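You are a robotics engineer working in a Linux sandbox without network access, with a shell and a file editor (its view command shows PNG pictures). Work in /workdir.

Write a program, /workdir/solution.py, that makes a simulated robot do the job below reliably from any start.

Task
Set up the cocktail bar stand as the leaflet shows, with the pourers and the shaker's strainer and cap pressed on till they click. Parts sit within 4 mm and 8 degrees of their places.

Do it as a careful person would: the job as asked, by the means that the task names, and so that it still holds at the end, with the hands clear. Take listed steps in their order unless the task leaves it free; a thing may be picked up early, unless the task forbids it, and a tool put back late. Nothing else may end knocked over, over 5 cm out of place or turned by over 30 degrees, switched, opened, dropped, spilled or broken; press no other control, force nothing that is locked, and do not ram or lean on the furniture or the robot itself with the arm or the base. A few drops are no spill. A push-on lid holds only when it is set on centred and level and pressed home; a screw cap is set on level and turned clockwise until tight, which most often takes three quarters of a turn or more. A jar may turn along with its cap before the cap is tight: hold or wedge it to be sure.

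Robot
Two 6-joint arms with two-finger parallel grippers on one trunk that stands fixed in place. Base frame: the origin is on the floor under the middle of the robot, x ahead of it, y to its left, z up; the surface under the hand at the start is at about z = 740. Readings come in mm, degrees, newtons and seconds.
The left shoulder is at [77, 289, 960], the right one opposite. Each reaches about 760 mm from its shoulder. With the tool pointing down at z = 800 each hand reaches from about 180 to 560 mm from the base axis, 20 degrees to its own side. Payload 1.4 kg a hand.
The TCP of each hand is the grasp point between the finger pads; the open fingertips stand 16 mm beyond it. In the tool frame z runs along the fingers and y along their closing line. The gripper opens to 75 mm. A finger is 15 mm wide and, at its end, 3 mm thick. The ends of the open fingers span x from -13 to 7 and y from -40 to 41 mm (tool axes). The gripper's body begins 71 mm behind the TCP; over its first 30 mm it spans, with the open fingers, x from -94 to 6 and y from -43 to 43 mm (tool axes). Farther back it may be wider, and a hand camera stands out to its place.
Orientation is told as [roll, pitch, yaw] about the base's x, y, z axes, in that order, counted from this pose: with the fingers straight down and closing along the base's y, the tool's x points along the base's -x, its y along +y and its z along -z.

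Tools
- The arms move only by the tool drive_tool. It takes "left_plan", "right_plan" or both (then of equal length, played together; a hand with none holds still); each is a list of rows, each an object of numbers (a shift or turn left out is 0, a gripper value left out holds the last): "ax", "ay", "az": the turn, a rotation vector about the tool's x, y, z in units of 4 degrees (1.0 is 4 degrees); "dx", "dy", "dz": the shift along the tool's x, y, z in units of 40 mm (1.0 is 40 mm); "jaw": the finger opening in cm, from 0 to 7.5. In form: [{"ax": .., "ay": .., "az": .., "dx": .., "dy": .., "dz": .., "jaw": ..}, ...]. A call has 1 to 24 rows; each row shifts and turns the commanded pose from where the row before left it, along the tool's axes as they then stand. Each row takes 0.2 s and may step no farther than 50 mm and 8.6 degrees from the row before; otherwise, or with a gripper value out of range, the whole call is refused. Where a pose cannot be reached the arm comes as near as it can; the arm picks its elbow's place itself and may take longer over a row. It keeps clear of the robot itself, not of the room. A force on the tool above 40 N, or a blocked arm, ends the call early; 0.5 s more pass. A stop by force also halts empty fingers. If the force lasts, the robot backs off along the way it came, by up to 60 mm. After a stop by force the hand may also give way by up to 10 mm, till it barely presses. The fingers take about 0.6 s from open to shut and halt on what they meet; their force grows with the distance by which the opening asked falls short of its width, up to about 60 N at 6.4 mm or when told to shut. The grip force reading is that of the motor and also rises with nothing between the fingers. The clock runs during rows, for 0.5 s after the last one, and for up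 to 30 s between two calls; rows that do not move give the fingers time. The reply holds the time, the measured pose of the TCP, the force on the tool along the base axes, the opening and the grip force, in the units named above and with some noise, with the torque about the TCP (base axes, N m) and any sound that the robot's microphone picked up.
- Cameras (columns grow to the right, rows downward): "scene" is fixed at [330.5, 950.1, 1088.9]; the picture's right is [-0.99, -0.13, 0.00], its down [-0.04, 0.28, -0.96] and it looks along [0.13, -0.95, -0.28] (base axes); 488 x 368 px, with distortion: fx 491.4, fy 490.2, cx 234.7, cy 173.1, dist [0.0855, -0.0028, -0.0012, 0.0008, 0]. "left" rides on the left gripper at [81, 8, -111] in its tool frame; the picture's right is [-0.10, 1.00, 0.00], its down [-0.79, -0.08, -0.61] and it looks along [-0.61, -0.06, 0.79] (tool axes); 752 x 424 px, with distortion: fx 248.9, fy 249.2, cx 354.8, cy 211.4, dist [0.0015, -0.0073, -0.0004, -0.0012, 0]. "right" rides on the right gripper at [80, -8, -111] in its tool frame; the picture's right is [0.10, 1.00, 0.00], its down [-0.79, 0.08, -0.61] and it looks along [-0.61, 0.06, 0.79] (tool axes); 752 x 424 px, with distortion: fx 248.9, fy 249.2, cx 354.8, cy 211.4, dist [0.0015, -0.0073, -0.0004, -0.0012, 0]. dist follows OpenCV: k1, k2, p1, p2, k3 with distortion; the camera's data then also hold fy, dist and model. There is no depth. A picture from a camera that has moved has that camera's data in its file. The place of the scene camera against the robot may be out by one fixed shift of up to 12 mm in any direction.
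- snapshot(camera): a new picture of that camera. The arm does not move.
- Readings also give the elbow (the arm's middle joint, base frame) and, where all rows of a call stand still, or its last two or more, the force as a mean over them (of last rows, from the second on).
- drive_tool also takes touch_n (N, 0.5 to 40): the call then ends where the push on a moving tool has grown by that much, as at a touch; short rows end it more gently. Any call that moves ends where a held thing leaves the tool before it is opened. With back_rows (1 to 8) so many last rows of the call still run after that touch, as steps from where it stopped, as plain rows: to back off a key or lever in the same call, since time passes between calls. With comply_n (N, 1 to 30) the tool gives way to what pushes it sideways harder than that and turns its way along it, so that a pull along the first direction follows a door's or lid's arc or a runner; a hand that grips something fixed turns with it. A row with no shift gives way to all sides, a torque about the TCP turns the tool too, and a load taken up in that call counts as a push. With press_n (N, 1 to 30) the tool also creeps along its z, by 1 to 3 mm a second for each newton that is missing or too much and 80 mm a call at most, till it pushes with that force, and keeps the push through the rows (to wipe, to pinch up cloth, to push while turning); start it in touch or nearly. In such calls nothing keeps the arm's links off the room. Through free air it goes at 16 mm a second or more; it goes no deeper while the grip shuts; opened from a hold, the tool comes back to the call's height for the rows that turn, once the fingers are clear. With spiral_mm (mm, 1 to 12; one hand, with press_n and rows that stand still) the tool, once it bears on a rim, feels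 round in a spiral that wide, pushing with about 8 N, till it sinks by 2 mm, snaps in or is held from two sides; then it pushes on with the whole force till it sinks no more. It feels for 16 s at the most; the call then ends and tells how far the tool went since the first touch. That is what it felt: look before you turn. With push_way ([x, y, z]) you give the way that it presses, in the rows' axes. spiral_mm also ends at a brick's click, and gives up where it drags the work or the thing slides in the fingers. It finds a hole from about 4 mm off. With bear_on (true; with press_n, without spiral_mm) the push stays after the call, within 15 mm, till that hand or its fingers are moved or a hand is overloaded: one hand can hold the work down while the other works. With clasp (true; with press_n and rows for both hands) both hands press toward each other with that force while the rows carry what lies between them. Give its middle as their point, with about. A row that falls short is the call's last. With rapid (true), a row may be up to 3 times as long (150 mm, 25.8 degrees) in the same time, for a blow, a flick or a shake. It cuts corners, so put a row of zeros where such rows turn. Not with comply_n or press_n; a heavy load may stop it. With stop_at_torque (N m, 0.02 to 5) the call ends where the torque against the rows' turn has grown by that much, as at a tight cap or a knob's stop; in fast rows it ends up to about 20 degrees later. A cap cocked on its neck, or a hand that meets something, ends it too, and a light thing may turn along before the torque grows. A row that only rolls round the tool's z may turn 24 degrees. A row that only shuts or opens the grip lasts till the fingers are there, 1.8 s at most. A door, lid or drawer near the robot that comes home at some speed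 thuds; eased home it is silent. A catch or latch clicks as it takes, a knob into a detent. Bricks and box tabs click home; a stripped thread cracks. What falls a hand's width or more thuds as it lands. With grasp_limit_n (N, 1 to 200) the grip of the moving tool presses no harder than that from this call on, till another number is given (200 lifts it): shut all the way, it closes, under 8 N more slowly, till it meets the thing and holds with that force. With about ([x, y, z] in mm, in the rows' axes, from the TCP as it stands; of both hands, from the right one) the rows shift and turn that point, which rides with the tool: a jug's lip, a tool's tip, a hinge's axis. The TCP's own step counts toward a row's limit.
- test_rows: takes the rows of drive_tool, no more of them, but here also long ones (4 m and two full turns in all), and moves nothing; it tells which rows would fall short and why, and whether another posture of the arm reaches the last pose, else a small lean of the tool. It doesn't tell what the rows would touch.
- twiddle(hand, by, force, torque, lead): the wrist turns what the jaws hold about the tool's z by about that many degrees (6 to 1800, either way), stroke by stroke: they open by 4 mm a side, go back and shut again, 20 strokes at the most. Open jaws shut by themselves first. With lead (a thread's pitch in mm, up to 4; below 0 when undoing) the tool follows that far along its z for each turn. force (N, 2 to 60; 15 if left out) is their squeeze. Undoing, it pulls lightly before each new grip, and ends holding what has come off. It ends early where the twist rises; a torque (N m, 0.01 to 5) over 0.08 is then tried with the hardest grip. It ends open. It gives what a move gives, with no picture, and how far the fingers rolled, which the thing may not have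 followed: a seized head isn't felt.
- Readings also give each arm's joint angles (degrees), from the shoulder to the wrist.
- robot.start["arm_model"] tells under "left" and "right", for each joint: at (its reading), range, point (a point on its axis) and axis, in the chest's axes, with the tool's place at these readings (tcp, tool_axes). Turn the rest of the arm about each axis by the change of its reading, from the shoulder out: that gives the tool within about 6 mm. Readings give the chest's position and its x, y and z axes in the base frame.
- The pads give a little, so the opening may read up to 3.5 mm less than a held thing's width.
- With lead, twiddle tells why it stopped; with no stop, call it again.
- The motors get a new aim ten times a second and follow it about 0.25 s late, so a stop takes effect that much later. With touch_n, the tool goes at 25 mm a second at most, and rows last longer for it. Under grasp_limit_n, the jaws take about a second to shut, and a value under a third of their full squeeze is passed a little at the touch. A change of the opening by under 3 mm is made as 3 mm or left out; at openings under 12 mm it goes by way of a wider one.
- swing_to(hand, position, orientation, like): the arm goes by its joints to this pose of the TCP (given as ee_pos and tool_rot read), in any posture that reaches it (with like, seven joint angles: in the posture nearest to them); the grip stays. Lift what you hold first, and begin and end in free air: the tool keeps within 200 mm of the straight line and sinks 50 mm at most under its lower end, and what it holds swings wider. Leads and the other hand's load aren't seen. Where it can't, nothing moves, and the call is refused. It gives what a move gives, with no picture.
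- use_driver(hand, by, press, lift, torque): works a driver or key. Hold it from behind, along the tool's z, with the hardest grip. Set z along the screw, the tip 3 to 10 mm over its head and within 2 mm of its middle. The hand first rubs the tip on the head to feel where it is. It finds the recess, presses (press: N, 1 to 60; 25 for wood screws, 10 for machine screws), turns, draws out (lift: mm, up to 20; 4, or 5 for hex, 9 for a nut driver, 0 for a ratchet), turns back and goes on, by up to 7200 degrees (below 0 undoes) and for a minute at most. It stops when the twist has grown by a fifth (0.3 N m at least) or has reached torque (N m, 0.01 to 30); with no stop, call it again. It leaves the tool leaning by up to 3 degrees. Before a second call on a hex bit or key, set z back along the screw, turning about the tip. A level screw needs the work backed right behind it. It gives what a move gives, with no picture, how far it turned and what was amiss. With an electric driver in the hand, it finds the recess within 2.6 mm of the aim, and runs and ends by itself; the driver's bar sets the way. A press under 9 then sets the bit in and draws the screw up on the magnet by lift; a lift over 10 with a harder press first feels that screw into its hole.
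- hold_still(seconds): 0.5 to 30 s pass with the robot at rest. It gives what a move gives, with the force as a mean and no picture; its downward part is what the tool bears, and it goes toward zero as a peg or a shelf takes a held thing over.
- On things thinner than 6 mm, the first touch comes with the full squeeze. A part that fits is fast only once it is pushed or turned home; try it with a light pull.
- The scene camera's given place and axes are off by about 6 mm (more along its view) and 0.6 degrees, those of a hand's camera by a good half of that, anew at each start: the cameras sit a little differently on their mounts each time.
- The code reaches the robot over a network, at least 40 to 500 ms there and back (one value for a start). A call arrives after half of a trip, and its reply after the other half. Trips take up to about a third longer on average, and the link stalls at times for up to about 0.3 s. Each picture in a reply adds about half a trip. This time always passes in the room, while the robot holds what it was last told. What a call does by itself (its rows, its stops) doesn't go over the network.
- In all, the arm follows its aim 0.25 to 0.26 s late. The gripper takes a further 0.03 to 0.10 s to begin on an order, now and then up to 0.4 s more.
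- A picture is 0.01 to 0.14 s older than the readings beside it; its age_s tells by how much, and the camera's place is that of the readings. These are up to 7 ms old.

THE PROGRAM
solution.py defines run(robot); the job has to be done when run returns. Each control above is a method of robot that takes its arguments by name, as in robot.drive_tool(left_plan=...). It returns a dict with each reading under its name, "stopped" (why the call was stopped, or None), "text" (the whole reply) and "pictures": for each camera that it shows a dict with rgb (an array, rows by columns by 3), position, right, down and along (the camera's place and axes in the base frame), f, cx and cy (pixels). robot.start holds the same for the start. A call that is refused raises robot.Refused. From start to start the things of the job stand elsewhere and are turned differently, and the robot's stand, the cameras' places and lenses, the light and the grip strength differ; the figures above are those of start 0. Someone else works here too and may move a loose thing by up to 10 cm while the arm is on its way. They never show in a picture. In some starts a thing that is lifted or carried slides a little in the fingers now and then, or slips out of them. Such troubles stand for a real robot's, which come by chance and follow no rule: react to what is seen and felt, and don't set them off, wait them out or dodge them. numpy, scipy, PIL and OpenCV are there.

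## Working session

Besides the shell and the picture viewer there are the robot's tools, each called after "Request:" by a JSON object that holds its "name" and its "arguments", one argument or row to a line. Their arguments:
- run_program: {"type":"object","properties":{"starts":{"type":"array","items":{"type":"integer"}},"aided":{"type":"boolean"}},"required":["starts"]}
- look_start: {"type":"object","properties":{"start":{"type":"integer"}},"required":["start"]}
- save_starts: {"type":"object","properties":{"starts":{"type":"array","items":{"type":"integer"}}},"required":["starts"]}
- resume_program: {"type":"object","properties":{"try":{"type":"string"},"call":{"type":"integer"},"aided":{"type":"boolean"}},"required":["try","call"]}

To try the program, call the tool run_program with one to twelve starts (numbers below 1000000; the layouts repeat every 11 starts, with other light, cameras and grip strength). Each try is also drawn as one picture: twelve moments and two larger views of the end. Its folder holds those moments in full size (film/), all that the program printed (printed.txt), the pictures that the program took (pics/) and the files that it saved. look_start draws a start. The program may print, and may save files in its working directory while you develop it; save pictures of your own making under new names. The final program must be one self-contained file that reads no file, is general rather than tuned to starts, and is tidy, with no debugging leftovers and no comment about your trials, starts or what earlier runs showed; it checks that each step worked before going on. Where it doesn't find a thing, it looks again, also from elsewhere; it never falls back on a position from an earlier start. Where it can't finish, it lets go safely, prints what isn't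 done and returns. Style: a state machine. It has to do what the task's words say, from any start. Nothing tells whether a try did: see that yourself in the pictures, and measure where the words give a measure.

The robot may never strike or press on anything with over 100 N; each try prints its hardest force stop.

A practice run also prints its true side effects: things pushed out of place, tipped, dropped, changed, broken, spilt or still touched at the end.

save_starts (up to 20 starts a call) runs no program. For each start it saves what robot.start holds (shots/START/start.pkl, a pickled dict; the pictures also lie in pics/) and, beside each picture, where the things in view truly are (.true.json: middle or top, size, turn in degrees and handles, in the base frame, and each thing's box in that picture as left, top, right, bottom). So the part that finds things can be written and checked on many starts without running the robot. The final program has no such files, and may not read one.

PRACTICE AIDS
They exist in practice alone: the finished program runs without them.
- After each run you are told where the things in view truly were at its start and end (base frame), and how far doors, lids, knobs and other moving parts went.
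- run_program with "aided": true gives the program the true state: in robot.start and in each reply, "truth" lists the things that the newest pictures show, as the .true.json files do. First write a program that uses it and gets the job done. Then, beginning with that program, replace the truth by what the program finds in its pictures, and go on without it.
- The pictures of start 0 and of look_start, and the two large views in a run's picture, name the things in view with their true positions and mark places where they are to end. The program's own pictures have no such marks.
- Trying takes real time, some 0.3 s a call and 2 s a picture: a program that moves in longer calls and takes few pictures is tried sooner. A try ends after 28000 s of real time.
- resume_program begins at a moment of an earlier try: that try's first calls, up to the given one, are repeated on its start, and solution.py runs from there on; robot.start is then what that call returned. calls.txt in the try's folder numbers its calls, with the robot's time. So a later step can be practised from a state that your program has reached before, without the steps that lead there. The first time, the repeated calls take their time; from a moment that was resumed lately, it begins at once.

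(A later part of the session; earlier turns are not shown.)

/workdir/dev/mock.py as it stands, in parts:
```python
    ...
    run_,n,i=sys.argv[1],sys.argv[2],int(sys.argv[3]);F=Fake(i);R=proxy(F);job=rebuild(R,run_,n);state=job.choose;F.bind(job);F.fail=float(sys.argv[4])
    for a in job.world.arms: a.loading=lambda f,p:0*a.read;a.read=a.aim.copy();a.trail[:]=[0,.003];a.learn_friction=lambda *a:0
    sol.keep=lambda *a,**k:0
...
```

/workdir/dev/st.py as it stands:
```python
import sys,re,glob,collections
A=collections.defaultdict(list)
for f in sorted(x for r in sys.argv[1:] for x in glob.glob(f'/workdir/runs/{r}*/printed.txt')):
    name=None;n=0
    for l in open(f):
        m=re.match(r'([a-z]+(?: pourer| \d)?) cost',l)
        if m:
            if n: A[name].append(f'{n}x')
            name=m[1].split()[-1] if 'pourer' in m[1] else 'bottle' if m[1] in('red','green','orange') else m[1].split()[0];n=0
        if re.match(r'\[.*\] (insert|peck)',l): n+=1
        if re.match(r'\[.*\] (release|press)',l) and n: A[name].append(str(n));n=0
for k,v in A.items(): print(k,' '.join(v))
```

```bash
cd /workdir/dev; cat src/f_move.py
```

```text
# ---------------------------------------------------------------- driving an arm

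class Trouble(Exception):
    """A step went wrong in a way that a fresh look and a new try may mend."""


class OutOfReach(Trouble):
    """The arm cannot get there."""


class Arm:
    """One arm, driven by its joints: `aim` is what the motors are told, `read` is where they have got to."""

    STIFFNESS = np.array([80., 80., 80., 10., 10., 10.])
    SLIP = np.radians([.08, .15, .2, .15, .1, .1])

    def __init__(self, robot, side, calibration):
        self.robot, self.side, self.calibration = robot, side, calibration
        self.clicks = self.rows = 0
        self.take(robot.start)
        self.aim = self.read
        # Each joint trails its aim by a bias, plus its friction in the way it last moved. Both are learnt.
        self.trail = np.radians([(0, .3), (-.3, 1.3), (-.2, .5), (0, .7), (0, .7), (0, .5)])
        self.trail_doubt = np.radians([.1, .4, .25, .25, .2, .2])[:, None, None] ** 2 * np.eye(2)

    def listen(self, reply):
        self.clicks += any(sound in str(reply.get('heard')) for sound in ('snap', 'click'))
        return reply

    def take(self, reply):
        self.reply, self.opening = self.listen(reply), reply[f'{self.side}_width']
        azimuth, shoulder, _, elbow, pitch, swing, roll = np.radians(reply[f'{self.side}_joint angles'])
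        mirror = -SIGN[self.side]
        self.read = np.array([mirror * azimuth, shoulder, elbow, pitch, mirror * (np.pi / 2 - swing), mirror * roll])
        self.sharpen(reply[f'{self.side}_ee_pos'], read_axes(reply[f'{self.side}_tool_rot']), np.zeros(3), .0005)

    def sharpen(self, place, axes, point, doubt):
        """Readings are rounded; the told place of a point of the tool, with the tool's axes, sharpens the joints'."""
        noise = np.array([.04] * 3 + [.0005] * 3)
        tcp, now, _ = forward(self.side, self.read)
        misfit = np.r_[place - tcp - now @ point, turn_of(axes @ now.T)] / noise
        slope = self.jacobian(point) / noise[:, None]
        self.read = self.read + np.linalg.solve(slope.T @ slope + np.eye(6) / doubt ** 2, slope.T @ misfit)

    def tool(self, read):
        return self.calibration.tool(self.side, self.calibration.flexed(self.side, read))

    def joints_for(self, tcp, axes):
        return self.calibration.joints_for(self.side, tcp, axes)

    @property
    def pose(self):
        return self.calibration.tool(self.side, self.calibration.flexed(self.side, self.read, self.aim - self.read))

    def look(self):
        picture = self.listen(self.robot.snapshot(camera=self.side))['pictures'][self.side]
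        place, axes = self.calibration.told_mount[self.side]
        self.sharpen(picture['position'], picture_axes(picture) @ axes.T, place, .001)
        view = View(picture, self.side, self.calibration.flexed(self.side, self.read, self.aim - self.read), self.opening)
        self.calibration.pose_view(view)
        view.mask_hand(*self.calibration.mount[self.side])
        view.learn_wood()
        return view

    def rest(self):
        """Make the present reading the aim. The aim is only reckoned from the rows, so it drifts, and a stop loses it."""
        tcp, axes, _ = forward(self.side, self.read)
        aim = self.read
        self.take(self.robot.swing_to(hand=self.side, position=tcp.tolist(), like=self.reply[f'{self.side}_joint angles'],
                                      orientation=Rotation.from_matrix(axes @ FINGERS_DOWN).as_euler('xyz', True).tolist()))
        self.aim, self.rows = aim, 0

    def regain(self, path):
        """Rest after a call that ended early. Hard by the robot's own body that is refused, so first go back along the path."""
        for _ in range(4):
            try:
                return self.rest()
            except self.robot.Refused:
                self.aim, back = self.read, path[max(norm(path - self.read).argmin() - 1, 0)]
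                self.play(self.rows_for([back])[:24])
                self.aim = back

    def paced(self, path, step):
        """The path cut into rows of at most `step` mm, and of as much turn as suits that."""
        tcp, axes, _ = forward(self.side, path)
        lengths = np.maximum(norm(np.diff(tcp, axis=0)), 330 * norm(turn_of(axes[:-1].transpose(0, 2, 1) @ axes[1:])))
        along = np.r_[0, np.cumsum(lengths + 1e-6)]
        marks = np.linspace(0, along[-1], int(along[-1] / step) + 2)[1:]
        return np.column_stack([np.interp(marks, along, joint) for joint in path.T])

    def rows_for(self, aims):
        aims = np.vstack([self.aim, *(self.paced(np.array(pair), 44) for pair in zip([self.aim, *aims], aims))])
        tcp, axes, _ = forward(self.side, aims)
        back = axes[:-1].transpose(0, 2, 1)
        steps = np.c_[apply(back, np.diff(tcp, axis=0)) / 40, np.degrees(turn_of(back @ axes[1:])) / 4]
        return [dict(zip(('dx', 'dy', 'dz', 'ax', 'ay', 'az'), step)) for step in steps.tolist()]

    def play(self, rows):
        self.rows += len(rows)
        self.take(self.robot.drive_tool(**{f'{self.side}_plan': rows}))

    def drive(self, aims, jaw=None):
        """Play one row for each aim. The fingers close to `jaw` at the start, or open to it at the end."""
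        opens = int(jaw is not None and jaw > self.opening + 2)
        if opens and len(aims) > 1:
            aims = [*aims, aims[-1]]
        rows = self.rows_for(aims)
        if jaw is not None:
            rows[-opens]['jaw'] = float(np.clip(jaw, 0, 75)) / 10
        for first in range(0, len(rows), 24):
            self.play(rows[first:first + 24])
            why = self.reply['stopped']
            if why or any('reach' in key for key in self.reply):
                self.regain(np.vstack([self.aim, aims]))
                raise Trouble(why) if why else OutOfReach(f'the {self.side} arm fell short')
        self.aim = aims[-1]

    def relax(self):
        """Stop pushing on whatever the tool touches."""
        self.drive([self.read + self.trail[:, 0]])

    def place_of(self, point):
        tcp, axes = self.pose
        return tcp + axes @ point

    def set_jaw(self, opening):
        self.drive([self.aim], opening)

    def with_friction(self, path):
        """The aims that make the joints follow `path`, and the way in which each joint moved last."""
        bias, friction = self.trail.T
        way, aims = np.clip((self.aim - self.read - bias) / friction, -1, 1), []
        for before, now in zip([self.read, *path], path):
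            way = np.clip(way + (now - before) / .002, -1, 1)
            aims.append(now + bias + way * friction)
        return aims, way

    def learn_friction(self, way, moved):
        for k in np.flatnonzero(moved & (np.abs(way) == 1)):
            row, doubt = np.array([1., way[k]]), self.trail_doubt[k] + np.diag([.001, .0005]) ** 2
            gain = doubt @ row / (row @ doubt @ row + .005 ** 2)
            self.trail[k] += gain * np.clip(self.aim[k] - self.read[k] - row @ self.trail[k], -.012, .012)
            self.trail_doubt[k] = doubt - np.outer(gain, row @ doubt)
        self.trail[:, 1] = self.trail[:, 1].clip(.003, .045)

    def follow(self, corners, step, jaw=None, free=True):
        """Go by the joints through the corners, easing into each. `free` says that nothing will be touched."""
        path, before = [], self.read
        for start, end in zip([self.read, *corners], corners):
            rows = self.paced(start + np.linspace(0, 1, 20)[:, None] * (end - start), step)
            path += [*rows[:-1], end + .25 * (np.vstack([start, rows])[-2] - end), end]
        self.trace(np.array(path), jaw, free)

    def loading(self, force, point):
        """How far the aims must lie beyond the joints for `point` of the tool to push with `force`."""
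        return force @ self.jacobian(point)[:3] / 1000 / self.STIFFNESS

    def trace(self, path, jaw=None, free=True, load=0.):
        if not joint_room(path).min() > min(-1, joint_room(self.read) - 1):
            raise OutOfReach(f'a move is out of the {self.side} arm\'s reach')
        aims, way = self.with_friction(path)
        aims = np.array(aims) + load
        before = np.vstack([self.read, path])[max(len(path) - 4, 0)]
        self.drive(aims, jaw)
        if free:
            self.learn_friction(way, way * (self.read - before) > .01)

    def line(self, tcp, axes, step, pivot=np.zeros(3)):
        """Readings along a straight move of `pivot`, a point in the tool's frame."""
        start, start_axes = self.tool(self.read)
        rotation = turn_of(axes @ start_axes.T)
        first, last = start + start_axes @ pivot, tcp + axes @ pivot
        share = np.linspace(0, 1, int(max(norm(last - first), 200 * norm(rotation)) / step) + 2)[1:, None]
        axes = turn(share * rotation) @ start_axes
        return self.joints_for(first + share * (last - first) - axes @ pivot, axes)

    def slide(self, tcp, axes, step, free=True, pivot=np.zeros(3)):
        self.trace(self.line(tcp, axes, step, pivot), free=free)

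    def lift(self, height, step=8):
        """Go straight up, as far as the arm reaches."""
        tcp, axes = self.tool(self.read)
        path = self.line(tcp + max(height, 1) * UP, axes, step)
        path = path[np.minimum.accumulate(joint_room(path)) > -1]
        if len(path):
            with contextlib.suppress(OutOfReach):
                self.trace(path, free=False)

    def dip(self, point, depth):
        """Lower a point of the tool by the shoulder alone, so that no other joint slips."""
        bias, friction = self.trail[1]
        start = max(self.aim[1], self.read[1] + bias + .6 * friction)
        aims = np.tile(self.aim, (7, 1))
        aims[:, 1] = np.linspace(start, max(start, self.read[1] + bias + friction) - depth / self.jacobian(point)[2, 1], len(aims))
        self.drive(aims)

    def sink(self, point, level, stride=4.):
        """Lower a point of the tool to a level, or until it rests on something."""
        stalls, height = 0, self.place_of(point)[2]
        while stalls < 2 and height > level + .8:
            depth, before = min(height - level, stride), height
            self.dip(point, depth)
            height = self.place_of(point)[2]
            stalls = stalls + 1 if before - height < .3 * depth else 0

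    def line_up(self, tcp, axes, point, height, within, tries, step=2):
        """Bring `point` of the tool to where a dip by `height` takes it to its place in this pose. Gives what settle gives."""
        fall = self.jacobian(point)[:3, 1]
        tcp = tcp + height * fall / fall[2]
        if norm(tcp + axes @ point - self.place_of(point)) > 4:
            self.slide(tcp, axes, step, free=False, pivot=point)
        return self.settle(tcp, axes, point, within, tries, fall)

    def jacobian(self, point):
        """How a point of the tool shifts (mm) and the tool turns with each joint."""
        tcp, axes, _ = forward(self.side, self.read + 1e-5 * np.eye(7, 6))
        place = tcp + axes @ point
        return np.c_[place[:6] - place[6], turn_of(axes[:6] @ axes[6].T)].T / 1e-5

    def settle(self, tcp, axes, point, within, tries, fall=-UP):
        """Nudge the joints until `point` of the tool is where this pose has it. Gives what is left, in tolerances.

        Sideways errors count as they will be once the point has gone on along `fall` to its proper height.
        """
        weights, (bias, friction) = np.eye(6), self.trail.T
        weights[:2, 2] = -fall[:2] / fall[2]
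        weights /= np.array(within)[:, None]
        for count in range(tries + 1):
            now, now_axes = self.pose
            error = weights @ np.r_[tcp + axes @ point - now - now_axes @ point, turn_of(axes @ now_axes.T)]
            blocked = (np.abs(self.aim - self.read - bias) > friction + .03).any()
            if norm(error) < 1 or count == tries or blocked:
                return norm(error)
            slope = weights @ self.jacobian(point)
            # Few joints should move, since each one that does may slip too far.
            choices = []
            for moving in np.mgrid[(slice(2),) * 6].reshape(6, -1).T[1:]:
                used = slope * moving
                change = np.linalg.solve(used.T @ used + np.eye(6) / .03 ** 2, used.T @ error)
                choices.append((norm(error - used @ change) ** 2 + ((used * self.SLIP) ** 2).sum(), change))
            change = min(choices, key=lambda choice: choice[0])[1]
            way, lag = np.sign(change), self.aim - self.read - bias
            push = np.maximum(way * lag, .85 * friction) + np.maximum(.8 * np.abs(change), .6 * self.SLIP)
            self.drive([self.read + bias + np.where(way, way * push, .8 * lag)])
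```

```bash
cd /workdir/dev; sed -i 's/for a in job.world.arms: a.loading=/for a in job.world.arms: a.rows=0;a.loading=/' mock.py; (time ./py mock.py 036_start3 65 3 0) 2>&1 | tail -25 | cut -c1-200
```

```text
pick 2 760 make_sure choose
jar 767 make_sure choose
orange 774 make_sure choose
orange 778 check_label choose
green 795 check_label approach grasp twist release inspect choose
green 800 check_label choose
red 804 check_label choose
None 816 review choose
jigger 823 make_sure choose
stirrer 830 make_sure choose
green 836 make_sure choose
tin 842 make_sure choose
pick 3 850 make_sure choose
red 857 make_sure choose
pick 4 864 make_sure choose
muddler 872 make_sure choose
pick 1 878 make_sure choose
pick 2 885 make_sure choose
jar 892 make_sure choose
orange 899 make_sure choose
The stand is set up.

real	5m6.179s
user	7m0.811s
sys	0m7.147s
```

Request:
{"name": "run_program", "arguments": {
  "starts": [1,8,9,16,18,21],
  "aided": true
}}

```text
start 1: the program ran to its end; ended at 1971 s after 1117 calls; force stops 1, the hardest at 40 N; side effects: none; picture: runs/040_start1/film.png
truly, at the start (base frame, mm): orange bitters bottle middle [596.0, 350.0, 787.0], turned -60.0 degrees; green bitters bottle middle [374.0, 217.0, 787.0], turned 161.0 degrees; red bitters bottle middle [352.0, 320.0, 787.0], turned 128.0 degrees; olive pick middle [455.0, -387.0, 789.0], turned -94.0 degrees; olive pick middle [451.0, -431.0, 789.0], turned -94.0 degrees; olive pick middle [521.0, -240.0, 789.0], turned -95.0 degrees; olive pick middle [515.0, -285.0, 789.0], turned -94.0 degrees; steel stirrer middle [514.0, -347.0, 819.0], turned -94.0 degrees; wooden muddler middle [506.0, -414.0, 815.0], turned -94.0 degrees; olive jar middle [516.0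, 254.0, 774.0], turned 45.0 degrees; steel jigger middle [330.0, 135.0, 765.0], turned 160.0 degrees; shaker tin middle [267.0, -246.0, 790.0], turned -172.0 degrees; brass pourer middle [578.0, -320.0, 750.0], turned 100.0 degrees; brass pourer middle [335.0, -60.0, 750.0], turned -72.0 degrees; brass pourer middle [400.0, -304.0, 750.0], turned -77.0 degrees; shaker strainer middle [233.0, -419.0, 762.0], turned 171.0 degrees
truly, at the end (base frame, mm): orange bitters bottle middle [485.0, 123.0, 803.0], turned -88.0 degrees; green bitters bottle middle [485.0, 58.0, 803.0], turned -90.0 degrees; red bitters bottle middle [485.0, -6.0, 803.0], turned -86.0 degrees; olive pick middle [408.0, 67.0, 791.0], turned -73.0 degrees; olive pick middle [408.0, 36.0, 791.0], turned -65.0 degrees; olive pick middle [411.0, 103.0, 791.0], turned -75.0 degrees; olive pick middle [411.0, 138.0, 791.0], turned -72.0 degrees; steel stirrer middle [408.0, -78.0, 820.0], turned -71.0 degrees; wooden muddler middle [488.0, -59.0, 819.0], turned -85.0 degrees; olive jar middle [412.0, -23.0, 792.0], turned -5.0 degrees; steel jigger middle [408.0, -126.0, 785.0], turned 130.0 degrees; shaker tin middle [484.0, -120.0, 808.0], turned -154.0 degrees; brass pourer middle [485.0, -6.0, 861.0], turned 157.0 degrees; brass pourer middle [485.0, 123.0, 861.0], turned 165.0 degrees; brass pourer middle [485.0, 58.0, 861.0], turned 131.0 degrees; shaker strainer middle [484.0, -120.0, 871.0], turned 172.0 degrees
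stand is set up.
cpu 318 mem 637
setbacks {'red pourer': 1, 'strainer': 1} calls 1117 clock 1971.4
.............................................................................................................................................................................................................................................................................................................................................................................................................................................................................................................................................................................................................................................................................................................................................................................................................................................................................................................................................................................................................................................................................................................................................................................................................................................................................................................................................................................................................................................................................................................................................................................................................................................................................................................................................................................................................................................................................................................................................................................................................................................................................................................................................................................................................................................................................................................................................................................................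...................................................................................................

start 8: the program ran to its end; ended at 3750 s after 2136 calls; force stops 0; side effects: none; picture: runs/040_start8/film.png
truly, at the start (base frame, mm): orange bitters bottle middle [317.0, 124.0, 787.0], turned -2.0 degrees; green bitters bottle middle [340.0, 333.0, 787.0], turned 10.0 degrees; red bitters bottle middle [671.0, 410.0, 787.0], turned 82.0 degrees; olive pick middle [507.0, -285.0, 789.0], turned -98.0 degrees; olive pick middle [502.0, -329.0, 789.0], turned -98.0 degrees; olive pick middle [582.0, -142.0, 789.0], turned -98.0 degrees; olive pick middle [573.0, -187.0, 789.0], turned -98.0 degrees; steel stirrer middle [568.0, -249.0, 819.0], turned -98.0 degrees; wooden muddler middle [557.0, -315.0, 815.0], turned -98.0 degrees; olive jar middle [346.0, 524.0, 774.0], turned 11.0 degrees; steel jigger middle [487.0, 485.0, 765.0], turned -28.0 degrees; shaker tin middle [650.0, 128.0, 790.0], turned -110.0 degrees; brass pourer middle [389.0, -45.0, 750.0], turned 61.0 degrees; brass pourer middle [650.0, 41.0, 750.0], turned 48.0 degrees; brass pourer middle [639.0, -311.0, 750.0], turned 165.0 degrees; shaker strainer middle [423.0, -369.0, 762.0], turned -125.0 degrees
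truly, at the end (base frame, mm): orange bitters bottle middle [535.0, 222.0, 803.0], turned -86.0 degrees; green bitters bottle middle [535.0, 159.0, 803.0], turned -90.0 degrees; red bitters bottle middle [535.0, 95.0, 803.0], turned -90.0 degrees; olive pick middle [461.0, 204.0, 791.0], turned -42.0 degrees; olive pick middle [462.0, 238.0, 791.0], turned -52.0 degrees; olive pick middle [461.0, 170.0, 791.0], turned -51.0 degrees; olive pick middle [462.0, 136.0, 791.0], turned -51.0 degrees; steel stirrer middle [458.0, 21.0, 820.0], turned -87.0 degrees; wooden muddler middle [538.0, 40.0, 819.0], turned -63.0 degrees; olive jar middle [461.0, 76.0, 792.0], turned -58.0 degrees; steel jigger middle [458.0, -25.0, 785.0], turned -58.0 degrees; shaker tin middle [534.0, -20.0, 808.0], turned -131.0 degrees; brass pourer middle [535.0, 222.0, 861.0], turned 97.0 degrees; brass pourer middle [535.0, 159.0, 861.0], turned -79.0 degrees; brass pourer middle [535.0, 95.0, 861.0], turned 80.0 degrees; shaker strainer middle [534.0, -20.0, 871.0], turned -105.0 degrees
e stand is set up.
cpu 359 mem 630
setbacks {'red pourer': 1, 'pick 2': 1} calls 2136 clock 3749.8
...............................................................................................................................................................................................................................................................................................................................................................................................................................................................................................................................................................................................................................................................................................................................................................................................................................................................................................................................................................................................................................................................................................................................................................................................................................................................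.................................................................................................................................................................................................................................................................................................................................................................................................................................................................................................................................................................................................................................................................................................................................................................................................................................................................................................................................................................................................................................................................................................................................................................................................................................

start 9: the program ran to its end; ended at 2370 s after 1204 calls; force stops 0; side effects: none; picture: runs/040_start9/film.png
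truly, at the start (base frame, mm): orange bitters bottle middle [453.0, 463.0, 787.0], turned 104.0 degrees; green bitters bottle middle [372.0, 318.0, 787.0], turned -135.0 degrees; red bitters bottle middle [335.0, 91.0, 787.0], turned -91.0 degrees; olive pick middle [587.0, -285.0, 789.0], turned -89.0 degrees; olive pick middle [588.0, -329.0, 789.0], turned -89.0 degrees; olive pick middle [639.0, -132.0, 789.0], turned -89.0 degrees; olive pick middle [637.0, -177.0, 789.0], turned -89.0 degrees; steel stirrer middle [642.0, -239.0, 819.0], turned -89.0 degrees; wooden muddler middle [641.0, -306.0, 815.0], turned -89.0 degrees; olive jar middle [327.0, 443.0, 774.0], turned 16.0 degrees; steel jigger middle [487.0, 373.0, 765.0], turned -8.0 degrees; shaker tin middle [458.0, -116.0, 790.0], turned -97.0 degrees; brass pourer middle [394.0, -21.0, 750.0], turned 161.0 degrees; brass pourer middle [368.0, -77.0, 750.0], turned 84.0 degrees; brass pourer middle [608.0, -51.0, 750.0], turned 121.0 degrees; shaker strainer middle [285.0, -243.0, 762.0], turned 9.0 degrees
truly, at the end (base frame, mm): orange bitters bottle middle [536.0, 222.0, 803.0], turned -90.0 degrees; green bitters bottle middle [535.0, 158.0, 803.0], turned -89.0 degrees; red bitters bottle middle [535.0, 94.0, 803.0], turned -84.0 degrees; olive pick middle [462.0, 201.0, 791.0], turned -49.0 degrees; olive pick middle [462.0, 235.0, 791.0], turned -68.0 degrees; olive pick middle [462.0, 136.0, 791.0], turned -67.0 degrees; olive pick middle [462.0, 170.0, 791.0], turned -56.0 degrees; steel stirrer middle [463.0, 24.0, 819.0], turned -60.0 degrees; wooden muddler middle [538.0, 41.0, 819.0], turned -49.0 degrees; olive jar middle [461.0, 77.0, 792.0], turned -93.0 degrees; steel jigger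 middle [458.0, -26.0, 785.0], turned -27.0 degrees; shaker tin middle [534.0, -20.0, 808.0], turned -117.0 degrees; brass pourer middle [535.0, 158.0, 861.0], turned -158.0 degrees; brass pourer middle [536.0, 222.0, 861.0], turned -121.0 degrees; brass pourer middle [535.0, 94.0, 861.0], turned -110.0 degrees; shaker strainer middle [534.0, -20.0, 871.0], turned 61.0 degrees
et up.
cpu 272 mem 613
setbacks {'red pourer': 1, 'strainer': 1, 'cap': 1} calls 1204 clock 2369.8
.................................................................................................................................................................................................................................................................................................................................................................................................................................................................................................................................................................................................................................................................................................................................................................................................................................................................................................................................................................................................................................................................................................................................................................................................................................................................................................................................................................................................................................................................................................................................................................................................................................................................................................................................................................................................................................................................................................................................................................................................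...............................................................................................................................................................................................................................................................................................................................................................................................................................................................................................

start 16: the program ran to its end; ended at 2566 s after 1319 calls; force stops 0; side effects: none; picture: runs/040_start16/film.png
truly, at the start (base frame, mm): orange bitters bottle middle [570.0, 417.0, 787.0], turned 128.0 degrees; green bitters bottle middle [617.0, 310.0, 787.0], turned -66.0 degrees; red bitters bottle middle [245.0, 432.0, 787.0], turned -77.0 degrees; olive pick middle [540.0, -225.0, 789.0], turned -88.0 degrees; olive pick middle [541.0, -269.0, 789.0], turned -88.0 degrees; olive pick middle [590.0, -71.0, 789.0], turned -88.0 degrees; olive pick middle [589.0, -117.0, 789.0], turned -88.0 degrees; steel stirrer middle [594.0, -179.0, 819.0], turned -88.0 degrees; wooden muddler middle [594.0, -246.0, 815.0], turned -88.0 degrees; olive jar middle [352.0, 392.0, 774.0], turned -126.0 degrees; steel jigger middle [341.0, 123.0, 765.0], turned 110.0 degrees; shaker tin middle [336.0, 29.0, 790.0], turned -84.0 degrees; brass pourer middle [452.0, -334.0, 750.0], turned -156.0 degrees; brass pourer middle [496.0, -228.0, 750.0], turned 179.0 degrees; brass pourer middle [501.0, -54.0, 750.0], turned 48.0 degrees; shaker strainer middle [378.0, -61.0, 762.0], turned -4.0 degrees
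truly, at the end (base frame, mm): orange bitters bottle middle [536.0, 272.0, 803.0], turned -92.0 degrees; green bitters bottle middle [535.0, 208.0, 803.0], turned -89.0 degrees; red bitters bottle middle [535.0, 144.0, 803.0], turned -90.0 degrees; olive pick middle [462.0, 186.0, 791.0], turned -63.0 degrees; olive pick middle [458.0, 219.0, 791.0], turned -50.0 degrees; olive pick middle [458.0, 285.0, 791.0], turned -87.0 degrees; olive pick middle [461.0, 253.0, 791.0], turned -72.0 degrees; steel stirrer middle [459.0, 71.0, 820.0], turned -59.0 degrees; wooden muddler middle [538.0, 90.0, 819.0], turned -79.0 degrees; olive jar middle [462.0, 127.0, 792.0], turned 133.0 degrees; steel jigger middle [458.0, 24.0, 785.0], turned 61.0 degrees; shaker tin middle [534.0, 30.0, 808.0], turned -33.0 degrees; brass pourer middle [536.0, 272.0, 861.0], turned -138.0 degrees; brass pourer middle [535.0, 144.0, 861.0], turned -124.0 degrees; brass pourer middle [535.0, 208.0, 861.0], turned -43.0 degrees; shaker strainer middle [534.0, 30.0, 871.0], turned 36.0 degrees
e stand is set up.
cpu 372 mem 638
setbacks {'orange pourer': 1, 'cap': 3} calls 1319 clock 2566.4
...............................................................................................................................................................................................................................................................................................................................................................................................................................................................................................................................................................................................................................................................................................................................................................................................................................................................................................................................................................................................................................................................................................................................................................................................................................................................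.................................................................................................................................................................................................................................................................................................................................................................................................................................................................................................................................................................................................................................................................................................................................................................................................................................................................................................................................................................................................................................................................................................................................................................................................................................

start 18: the program ran to its end; ended at 2713 s after 1445 calls; force stops 0; side effects: none; picture: runs/040_start18/film.png
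truly, at the start (base frame, mm): orange bitters bottle middle [357.0, -38.0, 787.0], turned 77.0 degrees; green bitters bottle middle [454.0, 409.0, 787.0], turned -166.0 degrees; red bitters bottle middle [493.0, 290.0, 787.0], turned 93.0 degrees; olive pick middle [579.0, -303.0, 789.0], turned -95.0 degrees; olive pick middle [575.0, -347.0, 789.0], turned -95.0 degrees; olive pick middle [646.0, -156.0, 789.0], turned -95.0 degrees; olive pick middle [639.0, -201.0, 789.0], turned -95.0 degrees; steel stirrer middle [638.0, -264.0, 819.0], turned -95.0 degrees; wooden muddler middle [630.0, -330.0, 815.0], turned -95.0 degrees; olive jar middle [300.0, 66.0, 774.0], turned -106.0 degrees; steel jigger middle [316.0, 365.0, 765.0], turned -80.0 degrees; shaker tin middle [638.0, 0.0, 790.0], turned -155.0 degrees; brass pourer middle [380.0, -357.0, 750.0], turned -73.0 degrees; brass pourer middle [657.0, -378.0, 750.0], turned 39.0 degrees; brass pourer middle [463.0, -415.0, 750.0], turned 110.0 degrees; shaker strainer middle [366.0, -191.0, 762.0], turned 172.0 degrees
truly, at the end (base frame, mm): orange bitters bottle middle [536.0, 172.0, 803.0], turned -88.0 degrees; green bitters bottle middle [536.0, 108.0, 803.0], turned -91.0 degrees; red bitters bottle middle [536.0, 44.0, 803.0], turned -90.0 degrees; olive pick middle [459.0, 154.0, 791.0], turned -52.0 degrees; olive pick middle [462.0, 188.0, 791.0], turned -55.0 degrees; olive pick middle [461.0, 85.0, 791.0], turned -94.0 degrees; olive pick middle [461.0, 119.0, 791.0], turned -60.0 degrees; steel stirrer middle [582.0, -8.0, 772.0], turned -58.0 degrees; wooden muddler middle [538.0, -10.0, 819.0], turned -91.0 degrees; olive jar middle [461.0, 26.0, 792.0], turned -66.0 degrees; steel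 jigger middle [458.0, -76.0, 785.0], turned -169.0 degrees; shaker tin middle [534.0, -70.0, 808.0], turned -132.0 degrees; brass pourer middle [536.0, 172.0, 861.0], turned -121.0 degrees; brass pourer middle [854.0, -302.0, 750.0], turned 21.0 degrees; brass pourer middle [536.0, 108.0, 861.0], turned -168.0 degrees; shaker strainer middle [534.0, -70.0, 871.0], turned 166.0 degrees
tirrer
cpu 326 mem 364
setbacks {'red pourer': 9, 'tin': 2, 'stirrer': 11} calls 1445 clock 2712.7
........................................................................................................................................................................................................................................................................................................................................................................................................................................................................................................................................................................................................................................................................................................................................................................................................................................................................................................................................................................................................................................................................................................................................................................................................................................................................................................................................................................................................................................................................................................................................................................................................................................................................................................................................................................................................................................................................................................................................................................................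........................................................................................................................................................................................................................................................................................................................................................................................................................................................................................................

start 21: the program ran to its end; ended at 2527 s after 1438 calls; force stops 0; side effects: none; picture: runs/040_start21/film.png
truly, at the start (base frame, mm): orange bitters bottle middle [367.0, 387.0, 787.0], turned -39.0 degrees; green bitters bottle middle [438.0, 485.0, 787.0], turned -44.0 degrees; red bitters bottle middle [378.0, 200.0, 787.0], turned 178.0 degrees; olive pick middle [562.0, -281.0, 789.0], turned -94.0 degrees; olive pick middle [559.0, -325.0, 789.0], turned -94.0 degrees; olive pick middle [626.0, -133.0, 789.0], turned -94.0 degrees; olive pick middle [620.0, -178.0, 789.0], turned -94.0 degrees; steel stirrer middle [620.0, -240.0, 819.0], turned -94.0 degrees; wooden muddler middle [613.0, -307.0, 815.0], turned -94.0 degrees; olive jar middle [533.0, 385.0, 774.0], turned -87.0 degrees; steel jigger middle [612.0, 431.0, 765.0], turned -168.0 degrees; shaker tin middle [409.0, -2.0, 790.0], turned 15.0 degrees; brass pourer middle [408.0, 54.0, 750.0], turned -3.0 degrees; brass pourer middle [702.0, -257.0, 750.0], turned 174.0 degrees; shaker strainer middle [381.0, -124.0, 762.0], turned -33.0 degrees; shaker cap middle [488.0, -348.0, 752.0], turned 14.0 degrees
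truly, at the end (base frame, mm): orange bitters bottle middle [586.0, 222.0, 803.0], turned -90.0 degrees; green bitters bottle middle [586.0, 157.0, 803.0], turned -91.0 degrees; red bitters bottle middle [585.0, 94.0, 803.0], turned -89.0 degrees; olive pick middle [511.0, 201.0, 791.0], turned -40.0 degrees; olive pick middle [511.0, 236.0, 791.0], turned -42.0 degrees; olive pick middle [511.0, 136.0, 791.0], turned -73.0 degrees; olive pick middle [510.0, 166.0, 791.0], turned -73.0 degrees; steel stirrer middle [511.0, 21.0, 820.0], turned -69.0 degrees; wooden muddler middle [588.0, 40.0, 819.0], turned 2.0 degrees; olive jar middle [511.0, 76.0, 792.0], turned -97.0 degrees; steel jigger middle [507.0, -26.0, 785.0], turned 162.0 degrees; shaker tin middle [583.0, -20.0, 808.0], turned -14.0 degrees; brass pourer middle [586.0, 222.0, 861.0], turned -87.0 degrees; brass pourer middle [586.0, 157.0, 861.0], turned -140.0 degrees; brass pourer middle [585.0, 94.0, 861.0], turned 147.0 degrees; shaker strainer middle [583.0, -20.0, 871.0], turned -51.0 degrees
'green pourer': 4, 'red pourer': 1, 'strainer': 1, 'cap': 3, 'stirrer': 2} calls 1438 clock 2526.9
................................................................................................................................................................................................................................................................................................................................................................................................................................................................................................................................................................................................................................................................................................................................................................................................................................................................................................................................................................................................................................................................................................................................................................................................................................................................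................................................................................................................................................................................................................................................................................................................................................................................................................................................................................................................................................................................................................................................................................................................................................................................................................................................................................................................................................................................................................................................................................................................................................................................................................................
```

```bash
cd /workdir/dev; python3 st.py 040 2>&1 | cut -c1-220; cat lg.sh; for s in 18; do grep -n "TROUBLE\|CRASH\|Not done\|not done" ../runs/040_start$s/printed.txt | cut -c1-200; done
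```

```text
bottle 1 1 1 1 1 1 1 1 1 1 1 1 1 1 1 1 1 1
pourer 1 1 1 2 1 1 1 1 1 2 1 1 1 1 1 1 1 1 5 1
tin 1 1 1 1 1 1
strainer 1 1 1 1 1 1
cap 1 1 1 1 2 1
jigger 1 1 1 1 1 1
jar 1 1 1 1 1 1
stirrer 2 1 1x 2 2 3
muddler 1 1 4 4 1 1
pick 1 1 3 1 1 2 2 3 4 1 2 2 2 2 1 1 1 1 2 10 16 4 3 1 1 2 2 1
#!/bin/bash
sed -n "$2p" /workdir/runs/$1/printed.txt | sed -E 's/ +/ /g; s/\[ /[/g; s/ \]/]/g; s/-0\.([] ])/0\1/g; s/([0-9])\.([] ])/\1\2/g; s/\.0([], ])/\1/g' | grep -v -E "${4:-^ stand |^ label view|^ in hand}" | awk '/^\[[0-9]+ [0-9]+s\]/{printf "\n%s %s:", substr($1,2), $3; next}{printf "%s |", $0}' | grep -v -E "^[0-9]+ (choose|release|recover):$" | cut -c1-${3:-330}
277:TROUBLE red pourer: the fingers did not close on the part
280:TROUBLE red pourer: stopped in row 1 (right hand): the held thing left the tool; the commanded pose is now the measured one
284:TROUBLE red pourer: the part is lost
293:TROUBLE red pourer: no arm can take the part
300:TROUBLE red pourer: no arm can take the part
307:TROUBLE red pourer: no arm can take the part
314:TROUBLE red pourer: no arm can take the part
321:TROUBLE red pourer: no arm can take the part
328:TROUBLE red pourer: no arm can take the part
337:TROUBLE tin: the part is not where it was
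341:TROUBLE tin: the part is lost
561:TROUBLE stirrer: stopped in row 7 (right hand): the held thing left the tool; the commanded pose is now the measured one
567:TROUBLE stirrer: the part is lost
591:TROUBLE stirrer: the part was not found
603:TROUBLE stirrer: the part was not found
615:TROUBLE stirrer: the part was not found
896:Not done: red pourer, stirrer
```

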